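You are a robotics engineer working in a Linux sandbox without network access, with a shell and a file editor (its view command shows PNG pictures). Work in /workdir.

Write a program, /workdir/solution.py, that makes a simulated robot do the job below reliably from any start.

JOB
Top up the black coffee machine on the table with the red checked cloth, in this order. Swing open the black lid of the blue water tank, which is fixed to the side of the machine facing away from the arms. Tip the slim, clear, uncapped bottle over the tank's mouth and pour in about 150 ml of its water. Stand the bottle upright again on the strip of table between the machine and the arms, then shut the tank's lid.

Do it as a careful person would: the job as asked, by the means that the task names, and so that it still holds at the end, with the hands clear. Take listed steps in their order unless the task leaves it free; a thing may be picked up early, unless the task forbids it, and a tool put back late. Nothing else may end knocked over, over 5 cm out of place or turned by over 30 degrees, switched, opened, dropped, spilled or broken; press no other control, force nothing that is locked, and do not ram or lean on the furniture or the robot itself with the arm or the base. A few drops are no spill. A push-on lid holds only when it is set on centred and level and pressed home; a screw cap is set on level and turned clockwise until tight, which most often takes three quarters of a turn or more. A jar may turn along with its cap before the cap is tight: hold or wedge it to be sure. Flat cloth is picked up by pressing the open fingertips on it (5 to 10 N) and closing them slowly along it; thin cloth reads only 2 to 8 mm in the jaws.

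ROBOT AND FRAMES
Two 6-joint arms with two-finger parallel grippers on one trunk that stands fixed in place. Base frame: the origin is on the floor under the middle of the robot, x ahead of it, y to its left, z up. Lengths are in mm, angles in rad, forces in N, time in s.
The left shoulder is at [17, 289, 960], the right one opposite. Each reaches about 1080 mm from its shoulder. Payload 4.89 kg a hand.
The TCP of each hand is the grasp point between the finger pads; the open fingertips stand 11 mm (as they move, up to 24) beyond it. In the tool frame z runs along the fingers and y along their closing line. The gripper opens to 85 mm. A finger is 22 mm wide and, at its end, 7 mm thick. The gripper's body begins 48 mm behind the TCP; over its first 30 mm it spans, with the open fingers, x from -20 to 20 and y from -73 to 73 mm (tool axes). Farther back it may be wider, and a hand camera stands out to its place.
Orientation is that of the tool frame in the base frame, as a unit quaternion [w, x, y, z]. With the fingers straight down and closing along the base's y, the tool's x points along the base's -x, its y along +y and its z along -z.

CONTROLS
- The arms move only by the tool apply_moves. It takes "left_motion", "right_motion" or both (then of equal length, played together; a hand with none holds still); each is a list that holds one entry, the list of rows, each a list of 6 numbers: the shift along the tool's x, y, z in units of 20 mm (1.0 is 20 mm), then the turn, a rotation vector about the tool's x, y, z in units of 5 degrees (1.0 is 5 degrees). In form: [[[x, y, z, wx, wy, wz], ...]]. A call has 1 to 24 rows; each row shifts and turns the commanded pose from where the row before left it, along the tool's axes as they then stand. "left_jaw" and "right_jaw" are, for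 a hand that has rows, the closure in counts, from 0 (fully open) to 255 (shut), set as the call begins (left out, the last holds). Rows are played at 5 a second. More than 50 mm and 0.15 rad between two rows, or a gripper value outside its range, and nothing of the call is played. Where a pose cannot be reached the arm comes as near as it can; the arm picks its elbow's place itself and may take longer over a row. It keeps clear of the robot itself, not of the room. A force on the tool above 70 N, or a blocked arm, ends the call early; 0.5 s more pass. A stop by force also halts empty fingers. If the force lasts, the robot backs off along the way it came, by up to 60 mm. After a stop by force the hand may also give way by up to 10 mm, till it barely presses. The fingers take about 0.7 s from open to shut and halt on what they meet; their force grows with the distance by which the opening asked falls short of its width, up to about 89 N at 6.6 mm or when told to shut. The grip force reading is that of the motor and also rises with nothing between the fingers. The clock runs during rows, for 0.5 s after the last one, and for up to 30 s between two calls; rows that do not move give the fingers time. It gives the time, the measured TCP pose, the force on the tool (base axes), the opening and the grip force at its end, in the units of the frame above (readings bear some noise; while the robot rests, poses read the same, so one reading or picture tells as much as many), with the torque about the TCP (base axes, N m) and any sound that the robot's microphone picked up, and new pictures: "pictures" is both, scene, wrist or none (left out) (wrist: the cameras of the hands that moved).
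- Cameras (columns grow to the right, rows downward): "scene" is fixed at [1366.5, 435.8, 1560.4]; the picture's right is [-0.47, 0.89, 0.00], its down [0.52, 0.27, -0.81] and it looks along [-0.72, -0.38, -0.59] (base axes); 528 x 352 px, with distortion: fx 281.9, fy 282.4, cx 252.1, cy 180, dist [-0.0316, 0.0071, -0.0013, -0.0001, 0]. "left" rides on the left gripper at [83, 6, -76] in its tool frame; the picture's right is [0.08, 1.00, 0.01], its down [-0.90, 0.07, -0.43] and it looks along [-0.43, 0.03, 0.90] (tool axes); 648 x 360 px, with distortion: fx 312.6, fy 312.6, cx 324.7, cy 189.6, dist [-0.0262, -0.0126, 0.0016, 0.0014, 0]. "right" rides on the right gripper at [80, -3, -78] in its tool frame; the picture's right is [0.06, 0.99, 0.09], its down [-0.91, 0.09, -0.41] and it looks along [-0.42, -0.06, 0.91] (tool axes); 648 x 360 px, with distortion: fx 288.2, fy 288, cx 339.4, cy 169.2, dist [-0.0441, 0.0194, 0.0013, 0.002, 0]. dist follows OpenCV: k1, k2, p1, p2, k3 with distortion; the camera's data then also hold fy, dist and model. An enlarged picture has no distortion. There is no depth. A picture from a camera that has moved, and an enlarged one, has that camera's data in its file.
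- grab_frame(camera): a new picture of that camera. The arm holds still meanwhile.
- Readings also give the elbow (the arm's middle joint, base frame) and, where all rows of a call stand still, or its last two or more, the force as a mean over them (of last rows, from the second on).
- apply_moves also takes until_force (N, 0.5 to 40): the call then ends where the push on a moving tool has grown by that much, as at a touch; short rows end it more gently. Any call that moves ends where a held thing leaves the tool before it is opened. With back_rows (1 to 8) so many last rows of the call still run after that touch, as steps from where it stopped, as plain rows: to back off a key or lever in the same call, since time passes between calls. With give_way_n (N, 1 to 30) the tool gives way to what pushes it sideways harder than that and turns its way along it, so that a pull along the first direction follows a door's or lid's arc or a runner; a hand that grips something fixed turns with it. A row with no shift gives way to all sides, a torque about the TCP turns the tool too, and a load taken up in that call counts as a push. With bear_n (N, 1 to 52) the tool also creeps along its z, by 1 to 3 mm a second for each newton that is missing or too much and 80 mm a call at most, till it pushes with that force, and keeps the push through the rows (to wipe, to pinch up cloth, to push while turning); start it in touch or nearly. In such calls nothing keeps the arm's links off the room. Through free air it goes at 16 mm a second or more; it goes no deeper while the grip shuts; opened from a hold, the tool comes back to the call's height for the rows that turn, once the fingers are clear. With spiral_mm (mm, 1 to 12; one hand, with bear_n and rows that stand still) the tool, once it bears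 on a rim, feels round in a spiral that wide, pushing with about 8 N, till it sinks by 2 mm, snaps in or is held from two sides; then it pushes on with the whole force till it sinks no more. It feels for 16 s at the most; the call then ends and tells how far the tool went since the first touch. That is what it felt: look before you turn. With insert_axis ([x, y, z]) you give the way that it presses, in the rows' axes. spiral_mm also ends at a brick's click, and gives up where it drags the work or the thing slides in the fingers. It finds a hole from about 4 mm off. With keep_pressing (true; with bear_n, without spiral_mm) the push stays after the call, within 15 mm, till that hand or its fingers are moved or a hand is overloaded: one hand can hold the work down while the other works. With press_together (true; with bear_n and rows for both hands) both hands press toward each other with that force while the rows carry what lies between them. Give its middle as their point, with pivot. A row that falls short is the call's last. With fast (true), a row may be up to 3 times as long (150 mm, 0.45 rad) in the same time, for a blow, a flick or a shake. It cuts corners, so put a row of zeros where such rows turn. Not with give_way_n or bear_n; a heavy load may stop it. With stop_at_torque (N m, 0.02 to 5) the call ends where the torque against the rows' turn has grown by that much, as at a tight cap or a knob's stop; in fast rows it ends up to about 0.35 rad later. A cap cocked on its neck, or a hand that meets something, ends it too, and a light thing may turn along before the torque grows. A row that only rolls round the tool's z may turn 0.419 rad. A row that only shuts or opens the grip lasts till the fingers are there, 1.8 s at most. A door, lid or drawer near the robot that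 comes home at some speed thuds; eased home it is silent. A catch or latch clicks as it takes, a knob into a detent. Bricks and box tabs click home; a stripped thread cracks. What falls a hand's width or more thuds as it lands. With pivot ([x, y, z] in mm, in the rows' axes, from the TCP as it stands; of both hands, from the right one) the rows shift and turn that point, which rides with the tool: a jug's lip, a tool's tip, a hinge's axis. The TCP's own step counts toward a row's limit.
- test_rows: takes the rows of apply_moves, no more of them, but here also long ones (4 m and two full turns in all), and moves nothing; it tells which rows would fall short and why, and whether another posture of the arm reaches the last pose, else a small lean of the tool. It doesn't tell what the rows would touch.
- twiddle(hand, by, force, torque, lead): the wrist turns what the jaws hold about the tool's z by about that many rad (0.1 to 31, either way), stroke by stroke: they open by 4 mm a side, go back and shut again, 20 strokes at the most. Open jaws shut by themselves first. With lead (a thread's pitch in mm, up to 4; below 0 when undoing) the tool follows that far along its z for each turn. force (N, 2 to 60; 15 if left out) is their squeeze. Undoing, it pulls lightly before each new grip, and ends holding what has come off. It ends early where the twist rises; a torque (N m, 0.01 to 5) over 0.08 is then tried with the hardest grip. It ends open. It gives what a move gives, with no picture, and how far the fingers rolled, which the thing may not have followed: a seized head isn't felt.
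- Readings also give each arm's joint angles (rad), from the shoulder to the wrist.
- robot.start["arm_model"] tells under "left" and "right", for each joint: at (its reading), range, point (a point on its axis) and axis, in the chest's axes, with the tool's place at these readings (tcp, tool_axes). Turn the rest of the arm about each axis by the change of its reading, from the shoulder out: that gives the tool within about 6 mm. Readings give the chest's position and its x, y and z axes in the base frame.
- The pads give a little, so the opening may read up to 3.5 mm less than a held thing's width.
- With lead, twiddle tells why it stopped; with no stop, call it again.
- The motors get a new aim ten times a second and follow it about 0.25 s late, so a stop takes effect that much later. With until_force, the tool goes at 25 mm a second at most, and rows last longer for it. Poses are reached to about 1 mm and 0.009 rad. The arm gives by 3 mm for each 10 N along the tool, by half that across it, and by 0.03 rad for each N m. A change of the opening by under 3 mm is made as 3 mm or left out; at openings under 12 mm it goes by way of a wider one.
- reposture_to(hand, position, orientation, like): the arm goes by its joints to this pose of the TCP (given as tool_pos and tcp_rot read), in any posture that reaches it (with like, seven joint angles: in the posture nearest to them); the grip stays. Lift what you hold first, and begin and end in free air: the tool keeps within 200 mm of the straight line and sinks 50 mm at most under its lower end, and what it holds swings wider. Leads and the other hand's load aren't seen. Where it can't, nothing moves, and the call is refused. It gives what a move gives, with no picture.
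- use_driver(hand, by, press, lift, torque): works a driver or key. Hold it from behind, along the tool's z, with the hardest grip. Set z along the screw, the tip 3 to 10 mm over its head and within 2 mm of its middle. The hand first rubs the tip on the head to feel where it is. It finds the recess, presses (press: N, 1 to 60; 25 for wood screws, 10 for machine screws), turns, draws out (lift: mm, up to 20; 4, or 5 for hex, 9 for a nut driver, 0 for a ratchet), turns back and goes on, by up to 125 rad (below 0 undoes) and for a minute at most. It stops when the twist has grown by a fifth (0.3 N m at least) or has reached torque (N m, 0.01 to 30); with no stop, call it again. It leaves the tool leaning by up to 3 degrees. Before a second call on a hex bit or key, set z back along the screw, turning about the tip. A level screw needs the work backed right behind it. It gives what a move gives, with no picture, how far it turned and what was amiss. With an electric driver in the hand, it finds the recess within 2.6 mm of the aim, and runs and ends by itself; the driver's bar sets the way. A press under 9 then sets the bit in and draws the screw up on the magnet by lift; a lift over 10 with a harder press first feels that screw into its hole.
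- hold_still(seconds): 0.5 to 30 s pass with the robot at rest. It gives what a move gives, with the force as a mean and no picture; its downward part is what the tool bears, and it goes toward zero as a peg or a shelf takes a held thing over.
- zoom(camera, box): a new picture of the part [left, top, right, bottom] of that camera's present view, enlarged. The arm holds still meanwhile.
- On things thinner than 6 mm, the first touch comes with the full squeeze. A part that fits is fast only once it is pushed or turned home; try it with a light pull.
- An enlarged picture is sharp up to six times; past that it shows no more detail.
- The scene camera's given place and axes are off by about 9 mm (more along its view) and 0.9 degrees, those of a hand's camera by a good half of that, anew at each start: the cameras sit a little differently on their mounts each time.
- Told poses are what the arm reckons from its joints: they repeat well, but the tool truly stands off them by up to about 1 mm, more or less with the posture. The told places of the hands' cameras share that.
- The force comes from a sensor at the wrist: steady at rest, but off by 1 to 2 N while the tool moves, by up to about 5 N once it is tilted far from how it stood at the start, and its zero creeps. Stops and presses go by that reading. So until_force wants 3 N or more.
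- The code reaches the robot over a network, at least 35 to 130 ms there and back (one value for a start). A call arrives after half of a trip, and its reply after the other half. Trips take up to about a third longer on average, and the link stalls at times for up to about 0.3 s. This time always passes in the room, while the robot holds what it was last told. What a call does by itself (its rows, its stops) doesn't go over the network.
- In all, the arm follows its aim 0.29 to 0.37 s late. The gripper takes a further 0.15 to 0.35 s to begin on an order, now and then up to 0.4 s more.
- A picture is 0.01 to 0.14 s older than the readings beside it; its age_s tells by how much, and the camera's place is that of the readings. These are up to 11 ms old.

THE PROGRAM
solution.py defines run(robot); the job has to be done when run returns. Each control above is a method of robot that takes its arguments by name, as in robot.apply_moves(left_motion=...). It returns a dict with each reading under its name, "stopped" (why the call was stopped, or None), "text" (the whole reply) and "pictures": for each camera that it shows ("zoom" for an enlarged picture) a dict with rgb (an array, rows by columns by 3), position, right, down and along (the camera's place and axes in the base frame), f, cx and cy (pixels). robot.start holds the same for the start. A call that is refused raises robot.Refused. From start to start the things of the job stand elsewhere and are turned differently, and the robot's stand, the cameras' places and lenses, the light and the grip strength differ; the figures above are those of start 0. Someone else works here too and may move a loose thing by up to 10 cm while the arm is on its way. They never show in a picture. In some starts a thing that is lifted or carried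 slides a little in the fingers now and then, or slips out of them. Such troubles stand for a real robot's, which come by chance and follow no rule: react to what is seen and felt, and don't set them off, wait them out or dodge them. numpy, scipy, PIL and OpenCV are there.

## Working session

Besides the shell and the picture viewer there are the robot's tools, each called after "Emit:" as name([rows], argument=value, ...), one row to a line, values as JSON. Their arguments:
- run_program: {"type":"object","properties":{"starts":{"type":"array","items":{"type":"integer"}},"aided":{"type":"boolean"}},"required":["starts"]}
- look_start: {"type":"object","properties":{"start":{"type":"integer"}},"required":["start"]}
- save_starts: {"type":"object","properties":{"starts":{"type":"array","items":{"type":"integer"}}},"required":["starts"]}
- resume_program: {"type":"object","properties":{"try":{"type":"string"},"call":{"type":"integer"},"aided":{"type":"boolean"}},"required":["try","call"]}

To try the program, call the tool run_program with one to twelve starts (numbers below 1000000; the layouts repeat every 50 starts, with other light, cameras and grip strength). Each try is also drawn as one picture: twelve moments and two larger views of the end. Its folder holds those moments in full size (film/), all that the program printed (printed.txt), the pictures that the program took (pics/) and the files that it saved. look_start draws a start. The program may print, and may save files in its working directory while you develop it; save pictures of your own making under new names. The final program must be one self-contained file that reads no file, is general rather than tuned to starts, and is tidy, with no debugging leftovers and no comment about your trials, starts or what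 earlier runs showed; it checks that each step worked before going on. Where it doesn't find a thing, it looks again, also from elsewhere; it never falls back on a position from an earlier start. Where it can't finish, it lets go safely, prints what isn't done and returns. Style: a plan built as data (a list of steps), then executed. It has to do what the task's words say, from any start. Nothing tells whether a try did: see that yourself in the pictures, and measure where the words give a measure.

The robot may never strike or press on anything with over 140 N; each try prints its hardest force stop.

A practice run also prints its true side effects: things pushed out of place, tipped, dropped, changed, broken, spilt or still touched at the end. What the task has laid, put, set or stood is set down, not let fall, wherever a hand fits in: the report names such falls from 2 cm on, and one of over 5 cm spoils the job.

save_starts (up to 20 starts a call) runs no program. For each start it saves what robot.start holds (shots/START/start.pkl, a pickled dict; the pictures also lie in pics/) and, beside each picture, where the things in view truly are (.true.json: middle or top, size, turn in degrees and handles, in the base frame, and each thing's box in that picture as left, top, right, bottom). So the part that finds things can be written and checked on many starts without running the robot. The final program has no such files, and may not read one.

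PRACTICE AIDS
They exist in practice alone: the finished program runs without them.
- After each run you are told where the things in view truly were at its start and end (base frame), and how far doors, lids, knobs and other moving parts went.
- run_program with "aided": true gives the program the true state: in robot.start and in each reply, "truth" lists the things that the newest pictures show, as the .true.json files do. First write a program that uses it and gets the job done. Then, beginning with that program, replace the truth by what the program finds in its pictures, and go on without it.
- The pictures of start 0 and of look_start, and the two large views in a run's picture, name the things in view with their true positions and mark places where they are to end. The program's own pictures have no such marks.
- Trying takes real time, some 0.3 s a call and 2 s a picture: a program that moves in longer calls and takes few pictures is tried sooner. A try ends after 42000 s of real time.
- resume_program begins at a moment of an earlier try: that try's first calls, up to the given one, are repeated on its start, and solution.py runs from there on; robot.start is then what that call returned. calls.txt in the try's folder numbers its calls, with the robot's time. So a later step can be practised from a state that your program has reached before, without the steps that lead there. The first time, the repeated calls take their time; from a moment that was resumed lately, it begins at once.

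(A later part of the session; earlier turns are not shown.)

Emit:
run_program(starts=[515,521,524,527,501,513,525,601,625,529,517,519])

```text
start 515: the program ran to its end; ended at 406 s after 291 calls; force stops 0; side effects: none; picture: runs/028_start515/film.png
truly, at the start (base frame, mm): water tank lid middle [717.0, -44.0, 1077.0], turned to 7.9 degrees (shut 0.0, open 80.0); soda bottle middle [342.0, 220.0, 826.0], turned 107.0 degrees; coffee machine water tank middle [711.0, -44.0, 932.0], turned 178.0 degrees; coffee table top [343.0, 9.0, 729.0], turned 88.0 degrees; wooden stirrer middle [475.0, -67.0, 1162.0], turned -92.0 degrees; sugar sachet middle [473.0, -60.0, 1157.0], turned -89.0 degrees; wooden stirrer middle [487.0, -68.0, 1162.0], turned -92.0 degrees; sugar sachet middle [473.0, -63.0, 1152.0], turned -93.0 degrees; sugar sachet middle [473.0, -71.0, 1146.0], turned -91.0 degrees; sugar sachet middle [473.0, -67.0, 1140.0], turned -89.0 degrees; wooden stirrer middle [499.0, -68.0, 1162.0], turned -92.0 degrees; sugar sachet middle [473.0, -65.0, 1134.0], turned -89.0 degrees; sugar sachet middle [473.0, -73.0, 1128.0], turned -92.0 degrees; sugar sachet middle [473.0, -78.0, 1122.0], turned -92.0 degrees; wooden stirrer middle [511.0, -69.0, 1162.0], turned -92.0 degrees; sugar sachet middle [513.0, -77.0, 1157.0], turned -96.0 degrees
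truly, at the end (base frame, mm): water tank lid middle [717.0, -44.0, 1069.0], turned to 0.0 degrees (shut 0.0, open 80.0); soda bottle middle [347.0, 199.0, 826.0], turned 110.0 degrees; coffee machine water tank middle [711.0, -44.0, 932.0], turned 178.0 degrees; coffee table top [343.0, 9.0, 729.0], turned 88.0 degrees
truly, parts that move: water tank lid turns from 0 (shut) to 80 (open) degrees: 7.9 at the start, 0 to 80 on the way, 0 at the end; small coffee button slides from 0 (shut) to 4 (open) mm: -0 at the start, -0 to -0 on the way, -0 at the end; capsule flap turns from 0 (shut) to 85 (open) degrees: -0 at the start, -0 to -0 on the way, -0 at the end; large coffee button slides from 0 (shut) to 4 (open) mm: -0 at the start, -0 to -0 on the way, -0 at the end; hot water button slides from 0 (shut) to 4 (open) mm: -0 at the start, -0 to -0 on the way, -0 at the end; coffee machine power switch turns from 0 (shut) to 90 (open) degrees: 90 at the start, 90 to 90 on the way, 90 at the end; used capsule drawer slides from 0 (shut) to 100 (open) mm: 0 at the start, 0 to 0 on the way, 0 at the end
Poured 154 ml.
The job is done.

start 521: the program ran to its end; ended at 413 s after 285 calls; force stops 0; side effects: none; picture: runs/028_start521/film.png
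truly, at the start (base frame, mm): water tank lid middle [745.0, -98.0, 1071.0], turned to 7.4 degrees (shut 0.0, open 80.0); soda bottle middle [459.0, 164.0, 821.0], turned -164.0 degrees; coffee machine water tank middle [739.0, -97.0, 926.0], turned 169.0 degrees; coffee table top [382.0, 7.0, 723.0], turned 79.0 degrees; wooden stirrer middle [502.0, -87.0, 1156.0], turned -100.0 degrees; sugar sachet middle [501.0, -80.0, 1152.0], turned -97.0 degrees; wooden stirrer middle [514.0, -89.0, 1156.0], turned -100.0 degrees; sugar sachet middle [501.0, -83.0, 1146.0], turned -101.0 degrees; sugar sachet middle [499.0, -91.0, 1140.0], turned -99.0 degrees; wooden stirrer middle [526.0, -91.0, 1156.0], turned -101.0 degrees; sugar sachet middle [500.0, -87.0, 1134.0], turned -97.0 degrees; sugar sachet middle [500.0, -84.0, 1128.0], turned -97.0 degrees; sugar sachet middle [499.0, -92.0, 1122.0], turned -100.0 degrees; wooden stirrer middle [537.0, -93.0, 1156.0], turned -100.0 degrees; sugar sachet middle [538.0, -102.0, 1152.0], turned -104.0 degrees; sugar sachet middle [498.0, -98.0, 1116.0], turned -100.0 degrees
truly, at the end (base frame, mm): water tank lid middle [744.0, -98.0, 1064.0], turned to -0.0 degrees (shut 0.0, open 80.0); soda bottle middle [399.0, 97.0, 821.0], turned 178.0 degrees; coffee machine water tank middle [739.0, -97.0, 926.0], turned 169.0 degrees
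truly, parts that move: water tank lid turns from 0 (shut) to 80 (open) degrees: 7.4 at the start, 0 to 80 on the way, -0 at the end; coffee machine power switch turns from 0 (shut) to 90 (open) degrees: 90 at the start, 90 to 90 on the way, 90 at the end; capsule flap turns from 0 (shut) to 85 (open) degrees: -0 at the start, -0 to -0 on the way, -0 at the end; small coffee button slides from 0 (shut) to 4 (open) mm: -0 at the start, -0 to -0 on the way, -0 at the end; large coffee button slides from 0 (shut) to 4 (open) mm: -0 at the start, -0 to -0 on the way, -0 at the end; hot water button slides from 0 (shut) to 4 (open) mm: -0 at the start, -0 to -0 on the way, -0 at the end; used capsule drawer slides from 0 (shut) to 100 (open) mm: 0 at the start, 0 to 0 on the way, 0 at the end
Poured 148 ml.
The job is done.

start 524: the program ran to its end; ended at 436 s after 296 calls; force stops 0; side effects: none; picture: runs/028_start524/film.png
truly, at the start (base frame, mm): water tank lid middle [649.0, 170.0, 1064.0], turned to -0.0 degrees (shut 0.0, open 80.0); soda bottle middle [644.0, -269.0, 821.0], turned 92.0 degrees; coffee machine water tank middle [652.0, 166.0, 927.0], turned -58.0 degrees; coffee table top [814.0, -169.0, 724.0], turned -148.0 degrees; paper cup middle [651.0, 30.0, 1238.0], turned 175.0 degrees; paper cup middle [651.0, 30.0, 1204.0], turned 175.0 degrees; paper cup middle [651.0, 30.0, 1169.0], turned 175.0 degrees; paper cup middle [651.0, 30.0, 1135.0], turned 175.0 degrees; capsule flap middle [593.0, -41.0, 1033.0], turned to -0.0 degrees (shut 0.0, open 85.0); paper cup middle [706.0, -59.0, 1135.0], turned 175.0 degrees; paper cup middle [714.0, 75.0, 1238.0], turned 175.0 degrees; paper cup middle [714.0, 75.0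, 1204.0], turned 175.0 degrees; paper cup middle [714.0, 75.0, 1169.0], turned 175.0 degrees; paper cup middle [714.0, 75.0, 1135.0], turned 175.0 degrees; small coffee button middle [684.0, -96.0, 1034.0], slid to -0.0 (shut 0.0, open 4.0); large coffee button middle [684.0, -96.0, 994.0], slid to -0.0 (shut 0.0, open 4.0)
truly, at the end (base frame, mm): water tank lid middle [649.0, 170.0, 1064.0], turned to 0.0 degrees (shut 0.0, open 80.0); soda bottle middle [651.0, -274.0, 821.0], turned 106.0 degrees; coffee machine water tank middle [652.0, 166.0, 927.0], turned -58.0 degrees; coffee table top [814.0, -169.0, 724.0], turned -148.0 degrees
truly, parts that move: water tank lid turns from 0 (shut) to 80 (open) degrees: -0 at the start, -0 to 80 on the way, 0 at the end; capsule flap turns from 0 (shut) to 85 (open) degrees: -0 at the start, -0 to -0 on the way, -0 at the end; small coffee button slides from 0 (shut) to 4 (open) mm: -0 at the start, -0 to -0 on the way, -0 at the end; large coffee button slides from 0 (shut) to 4 (open) mm: -0 at the start, -0 to -0 on the way, -0 at the end; hot water button slides from 0 (shut) to 4 (open) mm: -0 at the start, -0 to -0 on the way, -0 at the end; coffee machine power switch turns from 0 (shut) to 90 (open) degrees: 90 at the start, 90 to 90 on the way, 90 at the end; used capsule drawer slides from 0 (shut) to 100 (open) mm: 0 at the start, 0 to 0 on the way, 0 at the end
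Poured 151 ml.
The job is done.

start 527: the program ran to its end; ended at 519 s after 332 calls; force stops 0; side effects: none; picture: runs/028_start527/film.png
truly, at the start (base frame, mm): water tank lid middle [657.0, 145.0, 1073.0], turned to 8.1 degrees (shut 0.0, open 80.0); soda bottle middle [671.0, -271.0, 822.0], turned 22.0 degrees; coffee machine water tank middle [660.0, 140.0, 928.0], turned -60.0 degrees; coffee table top [816.0, -198.0, 725.0], turned -150.0 degrees; paper cup middle [657.0, 4.0, 1239.0], turned 173.0 degrees; paper cup middle [657.0, 4.0, 1205.0], turned 173.0 degrees; paper cup middle [657.0, 4.0, 1170.0], turned 173.0 degrees; capsule flap middle [597.0, -66.0, 1034.0], turned to -0.0 degrees (shut 0.0, open 85.0); paper cup middle [657.0, 4.0, 1136.0], turned 173.0 degrees; paper cup middle [720.0, 48.0, 1239.0], turned 173.0 degrees; paper cup middle [720.0, 48.0, 1205.0], turned 173.0 degrees; paper cup middle [720.0, 48.0, 1170.0], turned 173.0 degrees; paper cup middle [710.0, -86.0, 1136.0], turned 173.0 degrees; paper cup middle [720.0, 48.0, 1136.0], turned 173.0 degrees; small coffee button middle [688.0, -123.0, 1035.0], slid to -0.0 (shut 0.0, open 4.0); large coffee button middle [688.0, -123.0, 995.0], slid to -0.0 (shut 0.0, open 4.0)
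truly, at the end (base frame, mm): water tank lid middle [658.0, 144.0, 1065.0], turned to -0.0 degrees (shut 0.0, open 80.0); soda bottle middle [679.0, -285.0, 822.0], turned 31.0 degrees; coffee machine water tank middle [660.0, 140.0, 928.0], turned -60.0 degrees; coffee table top [816.0, -198.0, 725.0], turned -150.0 degrees
truly, parts that move: water tank lid turns from 0 (shut) to 80 (open) degrees: 8.1 at the start, -0 to 80 on the way, -0 at the end; capsule flap turns from 0 (shut) to 85 (open) degrees: -0 at the start, -0 to -0 on the way, -0 at the end; small coffee button slides from 0 (shut) to 4 (open) mm: -0 at the start, -0 to -0 on the way, -0 at the end; large coffee button slides from 0 (shut) to 4 (open) mm: -0 at the start, -0 to -0 on the way, -0 at the end; hot water button slides from 0 (shut) to 4 (open) mm: -0 at the start, -0 to -0 on the way, -0 at the end; coffee machine power switch turns from 0 (shut) to 90 (open) degrees: 90 at the start, 90 to 90 on the way, 90 at the end; used capsule drawer slides from 0 (shut) to 100 (open) mm: 0 at the start, 0 to 0 on the way, 0 at the end
Could not pour 150 ml into the tank: the right arm did not get through: stopped in row 8 (right hand): the held thing left the tool; the commanded pose is now the measured one.
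Could not pour 150 ml into the tank: the bottle has been moved.
Poured 149 ml.
The job is done.

start 501: the program ran to its end; ended at 662 s after 446 calls; force stops 0; side effects: pod t1 tipped; pod t2 tipped; pod t2 was pushed out of place; pod t1 was pushed out of place; picture: runs/028_start501/film.png
truly, at the start (base frame, mm): water tank lid middle [784.0, 11.0, 1083.0], turned to 14.6 degrees (shut 0.0, open 80.0); soda bottle middle [690.0, 454.0, 825.0], turned 23.0 degrees; coffee machine water tank middle [781.0, 15.0, 931.0], turned 129.0 degrees; coffee table top [579.0, 327.0, 728.0], turned 39.0 degrees; wooden stirrer middle [608.0, 178.0, 1161.0], turned -141.0 degrees; sugar sachet middle [612.0, 184.0, 1156.0], turned -138.0 degrees; sugar sachet middle [604.0, 177.0, 1144.0], turned -140.0 degrees; sugar sachet middle [610.0, 182.0, 1150.0], turned -142.0 degrees; wooden stirrer middle [616.0, 169.0, 1161.0], turned -141.0 degrees; sugar sachet middle [607.0, 179.0, 1138.0], turned -138.0 degrees; wooden stirrer middle [623.0, 159.0, 1161.0], turned -141.0 degrees; sugar sachet middle [602.0, 176.0, 1127.0], turned -141.0 degrees; sugar sachet middle [598.0, 172.0, 1121.0], turned -141.0 degrees; sugar sachet middle [609.0, 181.0, 1133.0], turned -138.0 degrees; sugar sachet middle [626.0, 143.0, 1156.0], turned -144.0 degrees; wooden stirrer middle [631.0, 150.0, 1161.0], turned -141.0 degrees
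truly, at the end (base frame, mm): water tank lid middle [784.0, 11.0, 1068.0], turned to 0.0 degrees (shut 0.0, open 80.0); soda bottle middle [528.0, 278.0, 825.0], turned -4.0 degrees; coffee machine water tank middle [781.0, 15.0, 931.0], turned 129.0 degrees; coffee table top [579.0, 327.0, 728.0], turned 39.0 degrees; sugar sachet middle [612.0, 184.0, 1156.0], turned -138.0 degrees; wooden stirrer middle [608.0, 178.0, 1161.0], turned -141.0 degrees; wooden stirrer middle [616.0, 169.0, 1161.0], turned -141.0 degrees
truly, parts that move: water tank lid turns from 0 (shut) to 80 (open) degrees: 14.6 at the start, 0 to 80 on the way, 0 at the end; coffee machine power switch turns from 0 (shut) to 90 (open) degrees: 90 at the start, 90 to 90 on the way, 90 at the end; small coffee button slides from 0 (shut) to 4 (open) mm: -0 at the start, -0 to -0 on the way, -0 at the end; large coffee button slides from 0 (shut) to 4 (open) mm: -0 at the start, -0 to -0 on the way, -0 at the end; capsule flap turns from 0 (shut) to 85 (open) degrees: -0 at the start, -0 to -0 on the way, -0 at the end; hot water button slides from 0 (shut) to 4 (open) mm: -0 at the start, -0 to -0 on the way, -0 at the end; used capsule drawer slides from 0 (shut) to 100 (open) mm: 0 at the start, 0 to 0 on the way, 0 at the end
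Poured 153 ml.
Could not stand the bottle on the strip: the bottle stands beside the strip.
Could not stand the bottle on the strip: the left arm did not get through: stopped in row 1 (left hand): the held thing left the tool; the commanded pose is now the measured one.
The job is done.

start 513: the program ran to its end; ended at 474 s after 329 calls; force stops 0; side effects: none; picture: runs/028_start513/film.png
truly, at the start (base frame, mm): water tank lid middle [801.0, -169.0, 1054.0], turned to -0.0 degrees (shut 0.0, open 80.0); soda bottle middle [795.0, 285.0, 811.0], turned 88.0 degrees; coffee machine water tank middle [798.0, -164.0, 916.0], turned 120.0 degrees; coffee table top [644.0, 174.0, 713.0], turned 30.0 degrees; wooden stirrer middle [652.0, 23.0, 1146.0], turned -150.0 degrees; sugar sachet middle [647.0, 22.0, 1130.0], turned -148.0 degrees; sugar sachet middle [657.0, 28.0, 1142.0], turned -147.0 degrees; sugar sachet middle [654.0, 26.0, 1136.0], turned -151.0 degrees; sugar sachet middle [650.0, 24.0, 1124.0], turned -146.0 degrees; wooden stirrer middle [658.0, 12.0, 1146.0], turned -150.0 degrees; sugar sachet middle [641.0, 18.0, 1106.0], turned -150.0 degrees; sugar sachet middle [646.0, 21.0, 1112.0], turned -149.0 degrees; sugar sachet middle [652.0, 25.0, 1118.0], turned -146.0 degrees; wooden stirrer middle [664.0, 2.0, 1146.0], turned -150.0 degrees; sugar sachet middle [654.0, 26.0, 1100.0], turned -152.0 degrees; sugar sachet middle [646.0, 22.0, 1088.0], turned -152.0 degrees
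truly, at the end (base frame, mm): water tank lid middle [801.0, -169.0, 1054.0], turned to -0.0 degrees (shut 0.0, open 80.0); soda bottle middle [698.0, 209.0, 811.0], turned -28.0 degrees; coffee machine water tank middle [798.0, -164.0, 916.0], turned 120.0 degrees; coffee table top [644.0, 174.0, 713.0], turned 30.0 degrees
truly, parts that move: water tank lid turns from 0 (shut) to 80 (open) degrees: -0 at the start, -0 to 80 on the way, -0 at the end; coffee machine power switch turns from 0 (shut) to 90 (open) degrees: 90 at the start, 90 to 90 on the way, 90 at the end; hot water button slides from 0 (shut) to 4 (open) mm: -0 at the start, -0 to -0 on the way, -0 at the end; large coffee button slides from 0 (shut) to 4 (open) mm: -0 at the start, -0 to -0 on the way, -0 at the end; small coffee button slides from 0 (shut) to 4 (open) mm: -0 at the start, -0 to -0 on the way, -0 at the end; capsule flap turns from 0 (shut) to 85 (open) degrees: -0 at the start, -0 to -0 on the way, -0 at the end; used capsule drawer slides from 0 (shut) to 100 (open) mm: 0 at the start, 0 to 0 on the way, 0 at the end
Poured 152 ml.
The job is done.

start 525: the program ran to its end; ended at 598 s after 385 calls; force stops 0; side effects: none; picture: runs/028_start525/film.png
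truly, at the start (base frame, mm): water tank lid middle [657.0, -130.0, 1072.0], turned to 12.3 degrees (shut 0.0, open 80.0); soda bottle middle [586.0, 256.0, 816.0], turned 39.0 degrees; coffee machine water tank middle [654.0, -126.0, 922.0], turned 131.0 degrees; coffee table top [437.0, 176.0, 719.0], turned 41.0 degrees; wooden stirrer middle [473.0, 29.0, 1152.0], turned -138.0 degrees; sugar sachet middle [477.0, 35.0, 1148.0], turned -135.0 degrees; sugar sachet middle [475.0, 33.0, 1142.0], turned -139.0 degrees; wooden stirrer middle [481.0, 20.0, 1152.0], turned -138.0 degrees; sugar sachet middle [469.0, 27.0, 1136.0], turned -137.0 degrees; sugar sachet middle [472.0, 30.0, 1130.0], turned -135.0 degrees; wooden stirrer middle [489.0, 11.0, 1152.0], turned -139.0 degrees; paper cup middle [577.0, -47.0, 1233.0], turned 4.0 degrees; sugar sachet middle [474.0, 32.0, 1124.0], turned -135.0 degrees; sugar sachet middle [468.0, 26.0, 1118.0], turned -138.0 degrees; sugar sachet middle [492.0, -5.0, 1148.0], turned -142.0 degrees; wooden stirrer middle [497.0, 2.0, 1152.0], turned -138.0 degrees
truly, at the end (base frame, mm): water tank lid middle [657.0, -130.0, 1059.0], turned to 0.0 degrees (shut 0.0, open 80.0); soda bottle middle [468.0, 201.0, 816.0], turned 36.0 degrees; coffee machine water tank middle [654.0, -126.0, 922.0], turned 131.0 degrees
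truly, parts that move: water tank lid turns from 0 (shut) to 80 (open) degrees: 12.3 at the start, 0 to 80 on the way, 0 at the end; capsule flap turns from 0 (shut) to 85 (open) degrees: -0 at the start, -0 to -0 on the way, -0 at the end; small coffee button slides from 0 (shut) to 4 (open) mm: -0 at the start, -0 to -0 on the way, -0 at the end; large coffee button slides from 0 (shut) to 4 (open) mm: -0 at the start, -0 to -0 on the way, -0 at the end; hot water button slides from 0 (shut) to 4 (open) mm: -0 at the start, -0 to -0 on the way, -0 at the end; coffee machine power switch turns from 0 (shut) to 90 (open) degrees: 90 at the start, 90 to 90 on the way, 90 at the end; used capsule drawer slides from 0 (shut) to 100 (open) mm: 0 at the start, 0 to 0 on the way, 0 at the end
Poured 152 ml.
The job is done.

start 601: the program ran to its end; ended at 611 s after 415 calls; force stops 0; side effects: none; picture: runs/028_start601/film.png
truly, at the start (base frame, mm): water tank lid middle [784.0, 11.0, 1083.0], turned to 14.6 degrees (shut 0.0, open 80.0); soda bottle middle [690.0, 454.0, 825.0], turned 23.0 degrees; coffee machine water tank middle [781.0, 15.0, 931.0], turned 129.0 degrees; coffee table top [579.0, 327.0, 728.0], turned 39.0 degrees; wooden stirrer middle [608.0, 178.0, 1161.0], turned -141.0 degrees; sugar sachet middle [604.0, 177.0, 1144.0], turned -140.0 degrees; sugar sachet middle [612.0, 184.0, 1156.0], turned -138.0 degrees; sugar sachet middle [610.0, 182.0, 1150.0], turned -142.0 degrees; wooden stirrer middle [616.0, 169.0, 1161.0], turned -141.0 degrees; sugar sachet middle [607.0, 179.0, 1138.0], turned -138.0 degrees; wooden stirrer middle [623.0, 159.0, 1161.0], turned -141.0 degrees; sugar sachet middle [602.0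, 176.0, 1127.0], turned -141.0 degrees; sugar sachet middle [598.0, 172.0, 1121.0], turned -141.0 degrees; sugar sachet middle [609.0, 181.0, 1133.0], turned -138.0 degrees; sugar sachet middle [626.0, 143.0, 1156.0], turned -144.0 degrees; wooden stirrer middle [631.0, 150.0, 1161.0], turned -141.0 degrees
truly, at the end (base frame, mm): water tank lid middle [784.0, 11.0, 1068.0], turned to -0.0 degrees (shut 0.0, open 80.0); soda bottle middle [688.0, 418.0, 825.0], turned -33.0 degrees; coffee machine water tank middle [781.0, 15.0, 931.0], turned 129.0 degrees; coffee table top [579.0, 327.0, 728.0], turned 39.0 degrees; sugar sachet middle [612.0, 184.0, 1156.0], turned -138.0 degrees; wooden stirrer middle [608.0, 178.0, 1161.0], turned -141.0 degrees; wooden stirrer middle [616.0, 169.0, 1161.0], turned -141.0 degrees
truly, parts that move: water tank lid turns from 0 (shut) to 80 (open) degrees: 14.6 at the start, 0 to 80 on the way, -0 at the end; coffee machine power switch turns from 0 (shut) to 90 (open) degrees: 90 at the start, 90 to 90 on the way, 90 at the end; hot water button slides from 0 (shut) to 4 (open) mm: -0 at the start, -0 to -0 on the way, -0 at the end; large coffee button slides from 0 (shut) to 4 (open) mm: -0 at the start, -0 to -0 on the way, -0 at the end; small coffee button slides from 0 (shut) to 4 (open) mm: -0 at the start, -0 to -0 on the way, -0 at the end; capsule flap turns from 0 (shut) to 85 (open) degrees: -0 at the start, -0 to -0 on the way, -0 at the end; used capsule drawer slides from 0 (shut) to 100 (open) mm: 0 at the start, 0 to 0 on the way, 0 at the end
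Could not pick up the bottle: the left arm did not get through: stopped in row 1 (left hand): the held thing left the tool; the commanded pose is now the measured one.
Poured 154 ml.
The job is done.

start 625: the program ran to its end; ended at 641 s after 420 calls; force stops 0; side effects: none; picture: runs/028_start625/film.png
truly, at the start (base frame, mm): water tank lid middle [657.0, -130.0, 1072.0], turned to 12.3 degrees (shut 0.0, open 80.0); soda bottle middle [586.0, 256.0, 816.0], turned 39.0 degrees; coffee machine water tank middle [654.0, -126.0, 922.0], turned 131.0 degrees; coffee table top [437.0, 176.0, 719.0], turned 41.0 degrees; wooden stirrer middle [473.0, 29.0, 1152.0], turned -138.0 degrees; sugar sachet middle [477.0, 35.0, 1148.0], turned -135.0 degrees; sugar sachet middle [475.0, 33.0, 1142.0], turned -139.0 degrees; wooden stirrer middle [481.0, 20.0, 1152.0], turned -138.0 degrees; sugar sachet middle [469.0, 27.0, 1136.0], turned -137.0 degrees; wooden stirrer middle [489.0, 11.0, 1152.0], turned -139.0 degrees; sugar sachet middle [472.0, 30.0, 1130.0], turned -135.0 degrees; sugar sachet middle [474.0, 32.0, 1124.0], turned -135.0 degrees; wooden stirrer middle [497.0, 2.0, 1152.0], turned -138.0 degrees; sugar sachet middle [468.0, 26.0, 1118.0], turned -138.0 degrees; sugar sachet middle [492.0, -5.0, 1148.0], turned -142.0 degrees; paper cup middle [577.0, -47.0, 1233.0], turned 4.0 degrees
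truly, at the end (base frame, mm): water tank lid middle [657.0, -130.0, 1059.0], turned to -0.0 degrees (shut 0.0, open 80.0); soda bottle middle [462.0, 220.0, 816.0], turned 39.0 degrees; coffee machine water tank middle [654.0, -126.0, 922.0], turned 131.0 degrees; coffee table top [437.0, 176.0, 719.0], turned 41.0 degrees
truly, parts that move: water tank lid turns from 0 (shut) to 80 (open) degrees: 12.3 at the start, -0 to 80 on the way, -0 at the end; capsule flap turns from 0 (shut) to 85 (open) degrees: -0 at the start, -0 to -0 on the way, -0 at the end; small coffee button slides from 0 (shut) to 4 (open) mm: -0 at the start, -0 to -0 on the way, -0 at the end; large coffee button slides from 0 (shut) to 4 (open) mm: -0 at the start, -0 to -0 on the way, -0 at the end; hot water button slides from 0 (shut) to 4 (open) mm: -0 at the start, -0 to -0 on the way, -0 at the end; coffee machine power switch turns from 0 (shut) to 90 (open) degrees: 90 at the start, 90 to 90 on the way, 90 at the end; used capsule drawer slides from 0 (shut) to 100 (open) mm: 0 at the start, 0 to 0 on the way, 0 at the end
Poured 150 ml.
Could not stand the bottle on the strip: the bottle did not meet the table at the expected height.
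The job is done.

start 529: the program ran to its end; ended at 441 s after 303 calls; force stops 0; side effects: none; picture: runs/028_start529/film.png
truly, at the start (base frame, mm): water tank lid middle [759.0, -44.0, 1059.0], turned to 6.5 degrees (shut 0.0, open 80.0); soda bottle middle [458.0, 126.0, 809.0], turned -31.0 degrees; coffee machine water tank middle [754.0, -44.0, 915.0], turned 177.0 degrees; coffee table top [386.0, 14.0, 712.0], turned 87.0 degrees; wooden stirrer middle [517.0, -63.0, 1145.0], turned -93.0 degrees; sugar sachet middle [516.0, -56.0, 1140.0], turned -90.0 degrees; sugar sachet middle [515.0, -59.0, 1134.0], turned -94.0 degrees; sugar sachet middle [515.0, -67.0, 1128.0], turned -92.0 degrees; wooden stirrer middle [529.0, -64.0, 1145.0], turned -93.0 degrees; sugar sachet middle [515.0, -64.0, 1122.0], turned -90.0 degrees; sugar sachet middle [515.0, -61.0, 1117.0], turned -90.0 degrees; wooden stirrer middle [541.0, -65.0, 1145.0], turned -93.0 degrees; sugar sachet middle [515.0, -69.0, 1111.0], turned -93.0 degrees; sugar sachet middle [515.0, -75.0, 1105.0], turned -93.0 degrees; paper cup middle [538.0, 41.0, 1123.0], turned 50.0 degrees; wooden stirrer middle [553.0, -65.0, 1145.0], turned -93.0 degrees
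truly, at the end (base frame, mm): water tank lid middle [759.0, -44.0, 1052.0], turned to -0.0 degrees (shut 0.0, open 80.0); soda bottle middle [392.0, 153.0, 809.0], turned -54.0 degrees; coffee machine water tank middle [754.0, -44.0, 915.0], turned 177.0 degrees; coffee table top [386.0, 14.0, 712.0], turned 87.0 degrees
truly, parts that move: water tank lid turns from 0 (shut) to 80 (open) degrees: 6.5 at the start, -0 to 80 on the way, -0 at the end; coffee machine power switch turns from 0 (shut) to 90 (open) degrees: 90 at the start, 90 to 90 on the way, 90 at the end; small coffee button slides from 0 (shut) to 4 (open) mm: -0 at the start, -0 to -0 on the way, -0 at the end; capsule flap turns from 0 (shut) to 85 (open) degrees: -0 at the start, -0 to -0 on the way, -0 at the end; large coffee button slides from 0 (shut) to 4 (open) mm: -0 at the start, -0 to -0 on the way, -0 at the end; hot water button slides from 0 (shut) to 4 (open) mm: -0 at the start, -0 to -0 on the way, -0 at the end; used capsule drawer slides from 0 (shut) to 100 (open) mm: 0 at the start, 0 to 0 on the way, 0 at the end
Poured 152 ml.
The job is done.

start 517: the program ran to its end; ended at 439 s after 288 calls; force stops 0; side effects: none; picture: runs/028_start517/film.png
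truly, at the start (base frame, mm): water tank lid middle [762.0, -233.0, 1067.0], turned to -0.0 degrees (shut 0.0, open 80.0); soda bottle middle [501.0, 46.0, 824.0], turned 80.0 degrees; coffee machine water tank middle [757.0, -231.0, 930.0], turned 166.0 degrees; coffee table top [408.0, -105.0, 727.0], turned 76.0 degrees; wooden stirrer middle [521.0, -206.0, 1160.0], turned -104.0 degrees; sugar sachet middle [521.0, -198.0, 1155.0], turned -101.0 degrees; wooden stirrer middle [533.0, -209.0, 1160.0], turned -104.0 degrees; sugar sachet middle [520.0, -201.0, 1149.0], turned -105.0 degrees; sugar sachet middle [518.0, -209.0, 1143.0], turned -102.0 degrees; wooden stirrer middle [545.0, -211.0, 1160.0], turned -104.0 degrees; sugar sachet middle [519.0, -206.0, 1137.0], turned -101.0 degrees; wooden stirrer middle [556.0, -214.0, 1160.0], turned -104.0 degrees; sugar sachet middle [556.0, -223.0, 1155.0], turned -107.0 degrees; sugar sachet middle [520.0, -203.0, 1131.0], turned -101.0 degrees; sugar sachet middle [518.0, -211.0, 1126.0], turned -104.0 degrees; sugar sachet middle [517.0, -216.0, 1120.0], turned -104.0 degrees
truly, at the end (base frame, mm): water tank lid middle [762.0, -233.0, 1067.0], turned to -0.0 degrees (shut 0.0, open 80.0); soda bottle middle [449.0, 55.0, 824.0], turned 77.0 degrees; coffee machine water tank middle [757.0, -231.0, 930.0], turned 166.0 degrees; coffee table top [408.0, -105.0, 727.0], turned 76.0 degrees; wooden stirrer middle [521.0, -206.0, 1160.0], turned -104.0 degrees; sugar sachet middle [556.0, -223.0, 1155.0], turned -107.0 degrees; wooden stirrer middle [533.0, -209.0, 1160.0], turned -104.0 degrees; sugar sachet middle [518.0, -209.0, 1143.0], turned -102.0 degrees; wooden stirrer middle [545.0, -211.0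, 1160.0], turned -104.0 degrees; wooden stirrer middle [556.0, -214.0, 1160.0], turned -104.0 degrees; sugar sachet middle [521.0, -198.0, 1155.0], turned -101.0 degrees; sugar sachet middle [520.0, -201.0, 1149.0], turned -105.0 degrees; sugar sachet middle [517.0, -216.0, 1120.0], turned -104.0 degrees; sugar sachet middle [519.0, -206.0, 1137.0], turned -101.0 degrees; sugar sachet middle [518.0, -211.0, 1126.0], turned -104.0 degrees; sugar sachet middle [558.0, -218.0, 1143.0], turned -100.0 degrees
truly, parts that move: water tank lid turns from 0 (shut) to 80 (open) degrees: -0 at the start, -0 to 80 on the way, -0 at the end; capsule flap turns from 0 (shut) to 85 (open) degrees: -0 at the start, -0 to -0 on the way, -0 at the end; small coffee button slides from 0 (shut) to 4 (open) mm: -0 at the start, -0 to -0 on the way, -0 at the end; large coffee button slides from 0 (shut) to 4 (open) mm: -0 at the start, -0 to -0 on the way, -0 at the end; hot water button slides from 0 (shut) to 4 (open) mm: -0 at the start, -0 to -0 on the way, -0 at the end; coffee machine power switch turns from 0 (shut) to 90 (open) degrees: 90 at the start, 90 to 90 on the way, 90 at the end; used capsule drawer slides from 0 (shut) to 100 (open) mm: 0 at the start, 0 to 0 on the way, 0 at the end
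Poured 147 ml.
The job is done.

start 519: the program ran to its end; ended at 754 s after 539 calls; force stops 0; side effects: none; picture: runs/028_start519/film.png
truly, at the start (base frame, mm): water tank lid middle [840.0, 88.0, 1066.0], turned to 14.5 degrees (shut 0.0, open 80.0); soda bottle middle [405.0, 31.0, 808.0], turned -23.0 degrees; coffee machine water tank middle [836.0, 84.0, 914.0], turned -138.0 degrees; coffee table top [538.0, -137.0, 710.0], turned 132.0 degrees; paper cup middle [703.0, 60.0, 1225.0], turned 95.0 degrees; paper cup middle [703.0, 60.0, 1191.0], turned 95.0 degrees; paper cup middle [625.0, -10.0, 1122.0], turned 95.0 degrees; paper cup middle [703.0, 60.0, 1156.0], turned 95.0 degrees; capsule flap middle [622.0, 104.0, 1020.0], turned to -0.0 degrees (shut 0.0, open 85.0); paper cup middle [703.0, 60.0, 1122.0], turned 95.0 degrees; sugar sachet middle [678.0, -94.0, 1139.0], turned -44.0 degrees; wooden stirrer middle [685.0, -98.0, 1143.0], turned -47.0 degrees; sugar sachet middle [680.0, -96.0, 1133.0], turned -49.0 degrees; small coffee button middle [585.0, 4.0, 1021.0], slid to -0.0 (shut 0.0, open 4.0); wooden stirrer middle [693.0, -90.0, 1143.0], turned -48.0 degrees; sugar sachet middle [686.0, -103.0, 1127.0], turned -46.0 degrees
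truly, at the end (base frame, mm): water tank lid middle [840.0, 88.0, 1051.0], turned to 0.0 degrees (shut 0.0, open 80.0); soda bottle middle [410.0, 5.0, 808.0], turned 5.0 degrees; coffee machine water tank middle [836.0, 84.0, 914.0], turned -138.0 degrees; coffee table top [538.0, -137.0, 710.0], turned 132.0 degrees
truly, parts that move: water tank lid turns from 0 (shut) to 80 (open) degrees: 14.5 at the start, 0 to 80 on the way, 0 at the end; capsule flap turns from 0 (shut) to 85 (open) degrees: -0 at the start, -0 to -0 on the way, -0 at the end; small coffee button slides from 0 (shut) to 4 (open) mm: -0 at the start, -0 to -0 on the way, -0 at the end; large coffee button slides from 0 (shut) to 4 (open) mm: -0 at the start, -0 to -0 on the way, -0 at the end; coffee machine power switch turns from 0 (shut) to 90 (open) degrees: 90 at the start, 90 to 90 on the way, 90 at the end; hot water button slides from 0 (shut) to 4 (open) mm: -0 at the start, -0 to -0 on the way, -0 at the end; used capsule drawer slides from 0 (shut) to 100 (open) mm: 0 at the start, 0 to 0 on the way, 0 at the end
Could not pour 150 ml into the tank: the bottle does not show in the hand.
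Could not pour 150 ml into the tank: the bottle does not show in the hand.
Could not pour 150 ml into the tank: the bottle does not show in the hand.
Could not pour 150 ml into the tank: the bottle does not show in the hand.
Could not pour 150 ml into the tank: the bottle does not show in the hand.
Could not pour 150 ml into the tank: the bottle does not show in the hand.
Could not pour 150 ml into the tank: the bottle does not show in the hand.
Could not pour 150 ml into the tank: the bottle does not show in the hand.
Could not pour 150 ml into the tank: the bottle does not show in the hand.
Could not pour 150 ml into the tank: the bottle does not show in the hand.
Could not stand the bottle on the strip: the left arm did not get through: stopped in row 7 (left hand): the held thing left the tool; the commanded pose is now the measured one.
Not done: pour 150 ml into the tank.
```

```bash
cd /workdir && ls && cat runs/028_start501/printed.txt && cat runs/028_start519/printed.txt && wc -l src/*.py
```

```text
dev
pics
runs
shots
solution.py
src
src_bak1
src_bak2
src_bak3
src_bak4
src_bak5
start0
Poured 153 ml.
Could not stand the bottle on the strip: the bottle stands beside the strip.
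Could not stand the bottle on the strip: the left arm did not get through: stopped in row 1 (left hand): the held thing left the tool; the commanded pose is now the measured one.
The job is done.
Could not pour 150 ml into the tank: the bottle does not show in the hand.
Could not pour 150 ml into the tank: the bottle does not show in the hand.
Could not pour 150 ml into the tank: the bottle does not show in the hand.
Could not pour 150 ml into the tank: the bottle does not show in the hand.
Could not pour 150 ml into the tank: the bottle does not show in the hand.
Could not pour 150 ml into the tank: the bottle does not show in the hand.
Could not pour 150 ml into the tank: the bottle does not show in the hand.
Could not pour 150 ml into the tank: the bottle does not show in the hand.
Could not pour 150 ml into the tank: the bottle does not show in the hand.
Could not pour 150 ml into the tank: the bottle does not show in the hand.
Could not stand the bottle on the strip: the left arm did not get through: stopped in row 7 (left hand): the held thing left the tool; the commanded pose is now the measured one.
Not done: pour 150 ml into the tank.
   80 src/p1_geom.py
  134 src/p2_arm.py
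  182 src/p3_room.py
   88 src/p4_hands.py
  275 src/p5_choose.py
  199 src/p6_see.py
  192 src/p7_bottle.py
  429 src/p8_job.py
 1579 total
```

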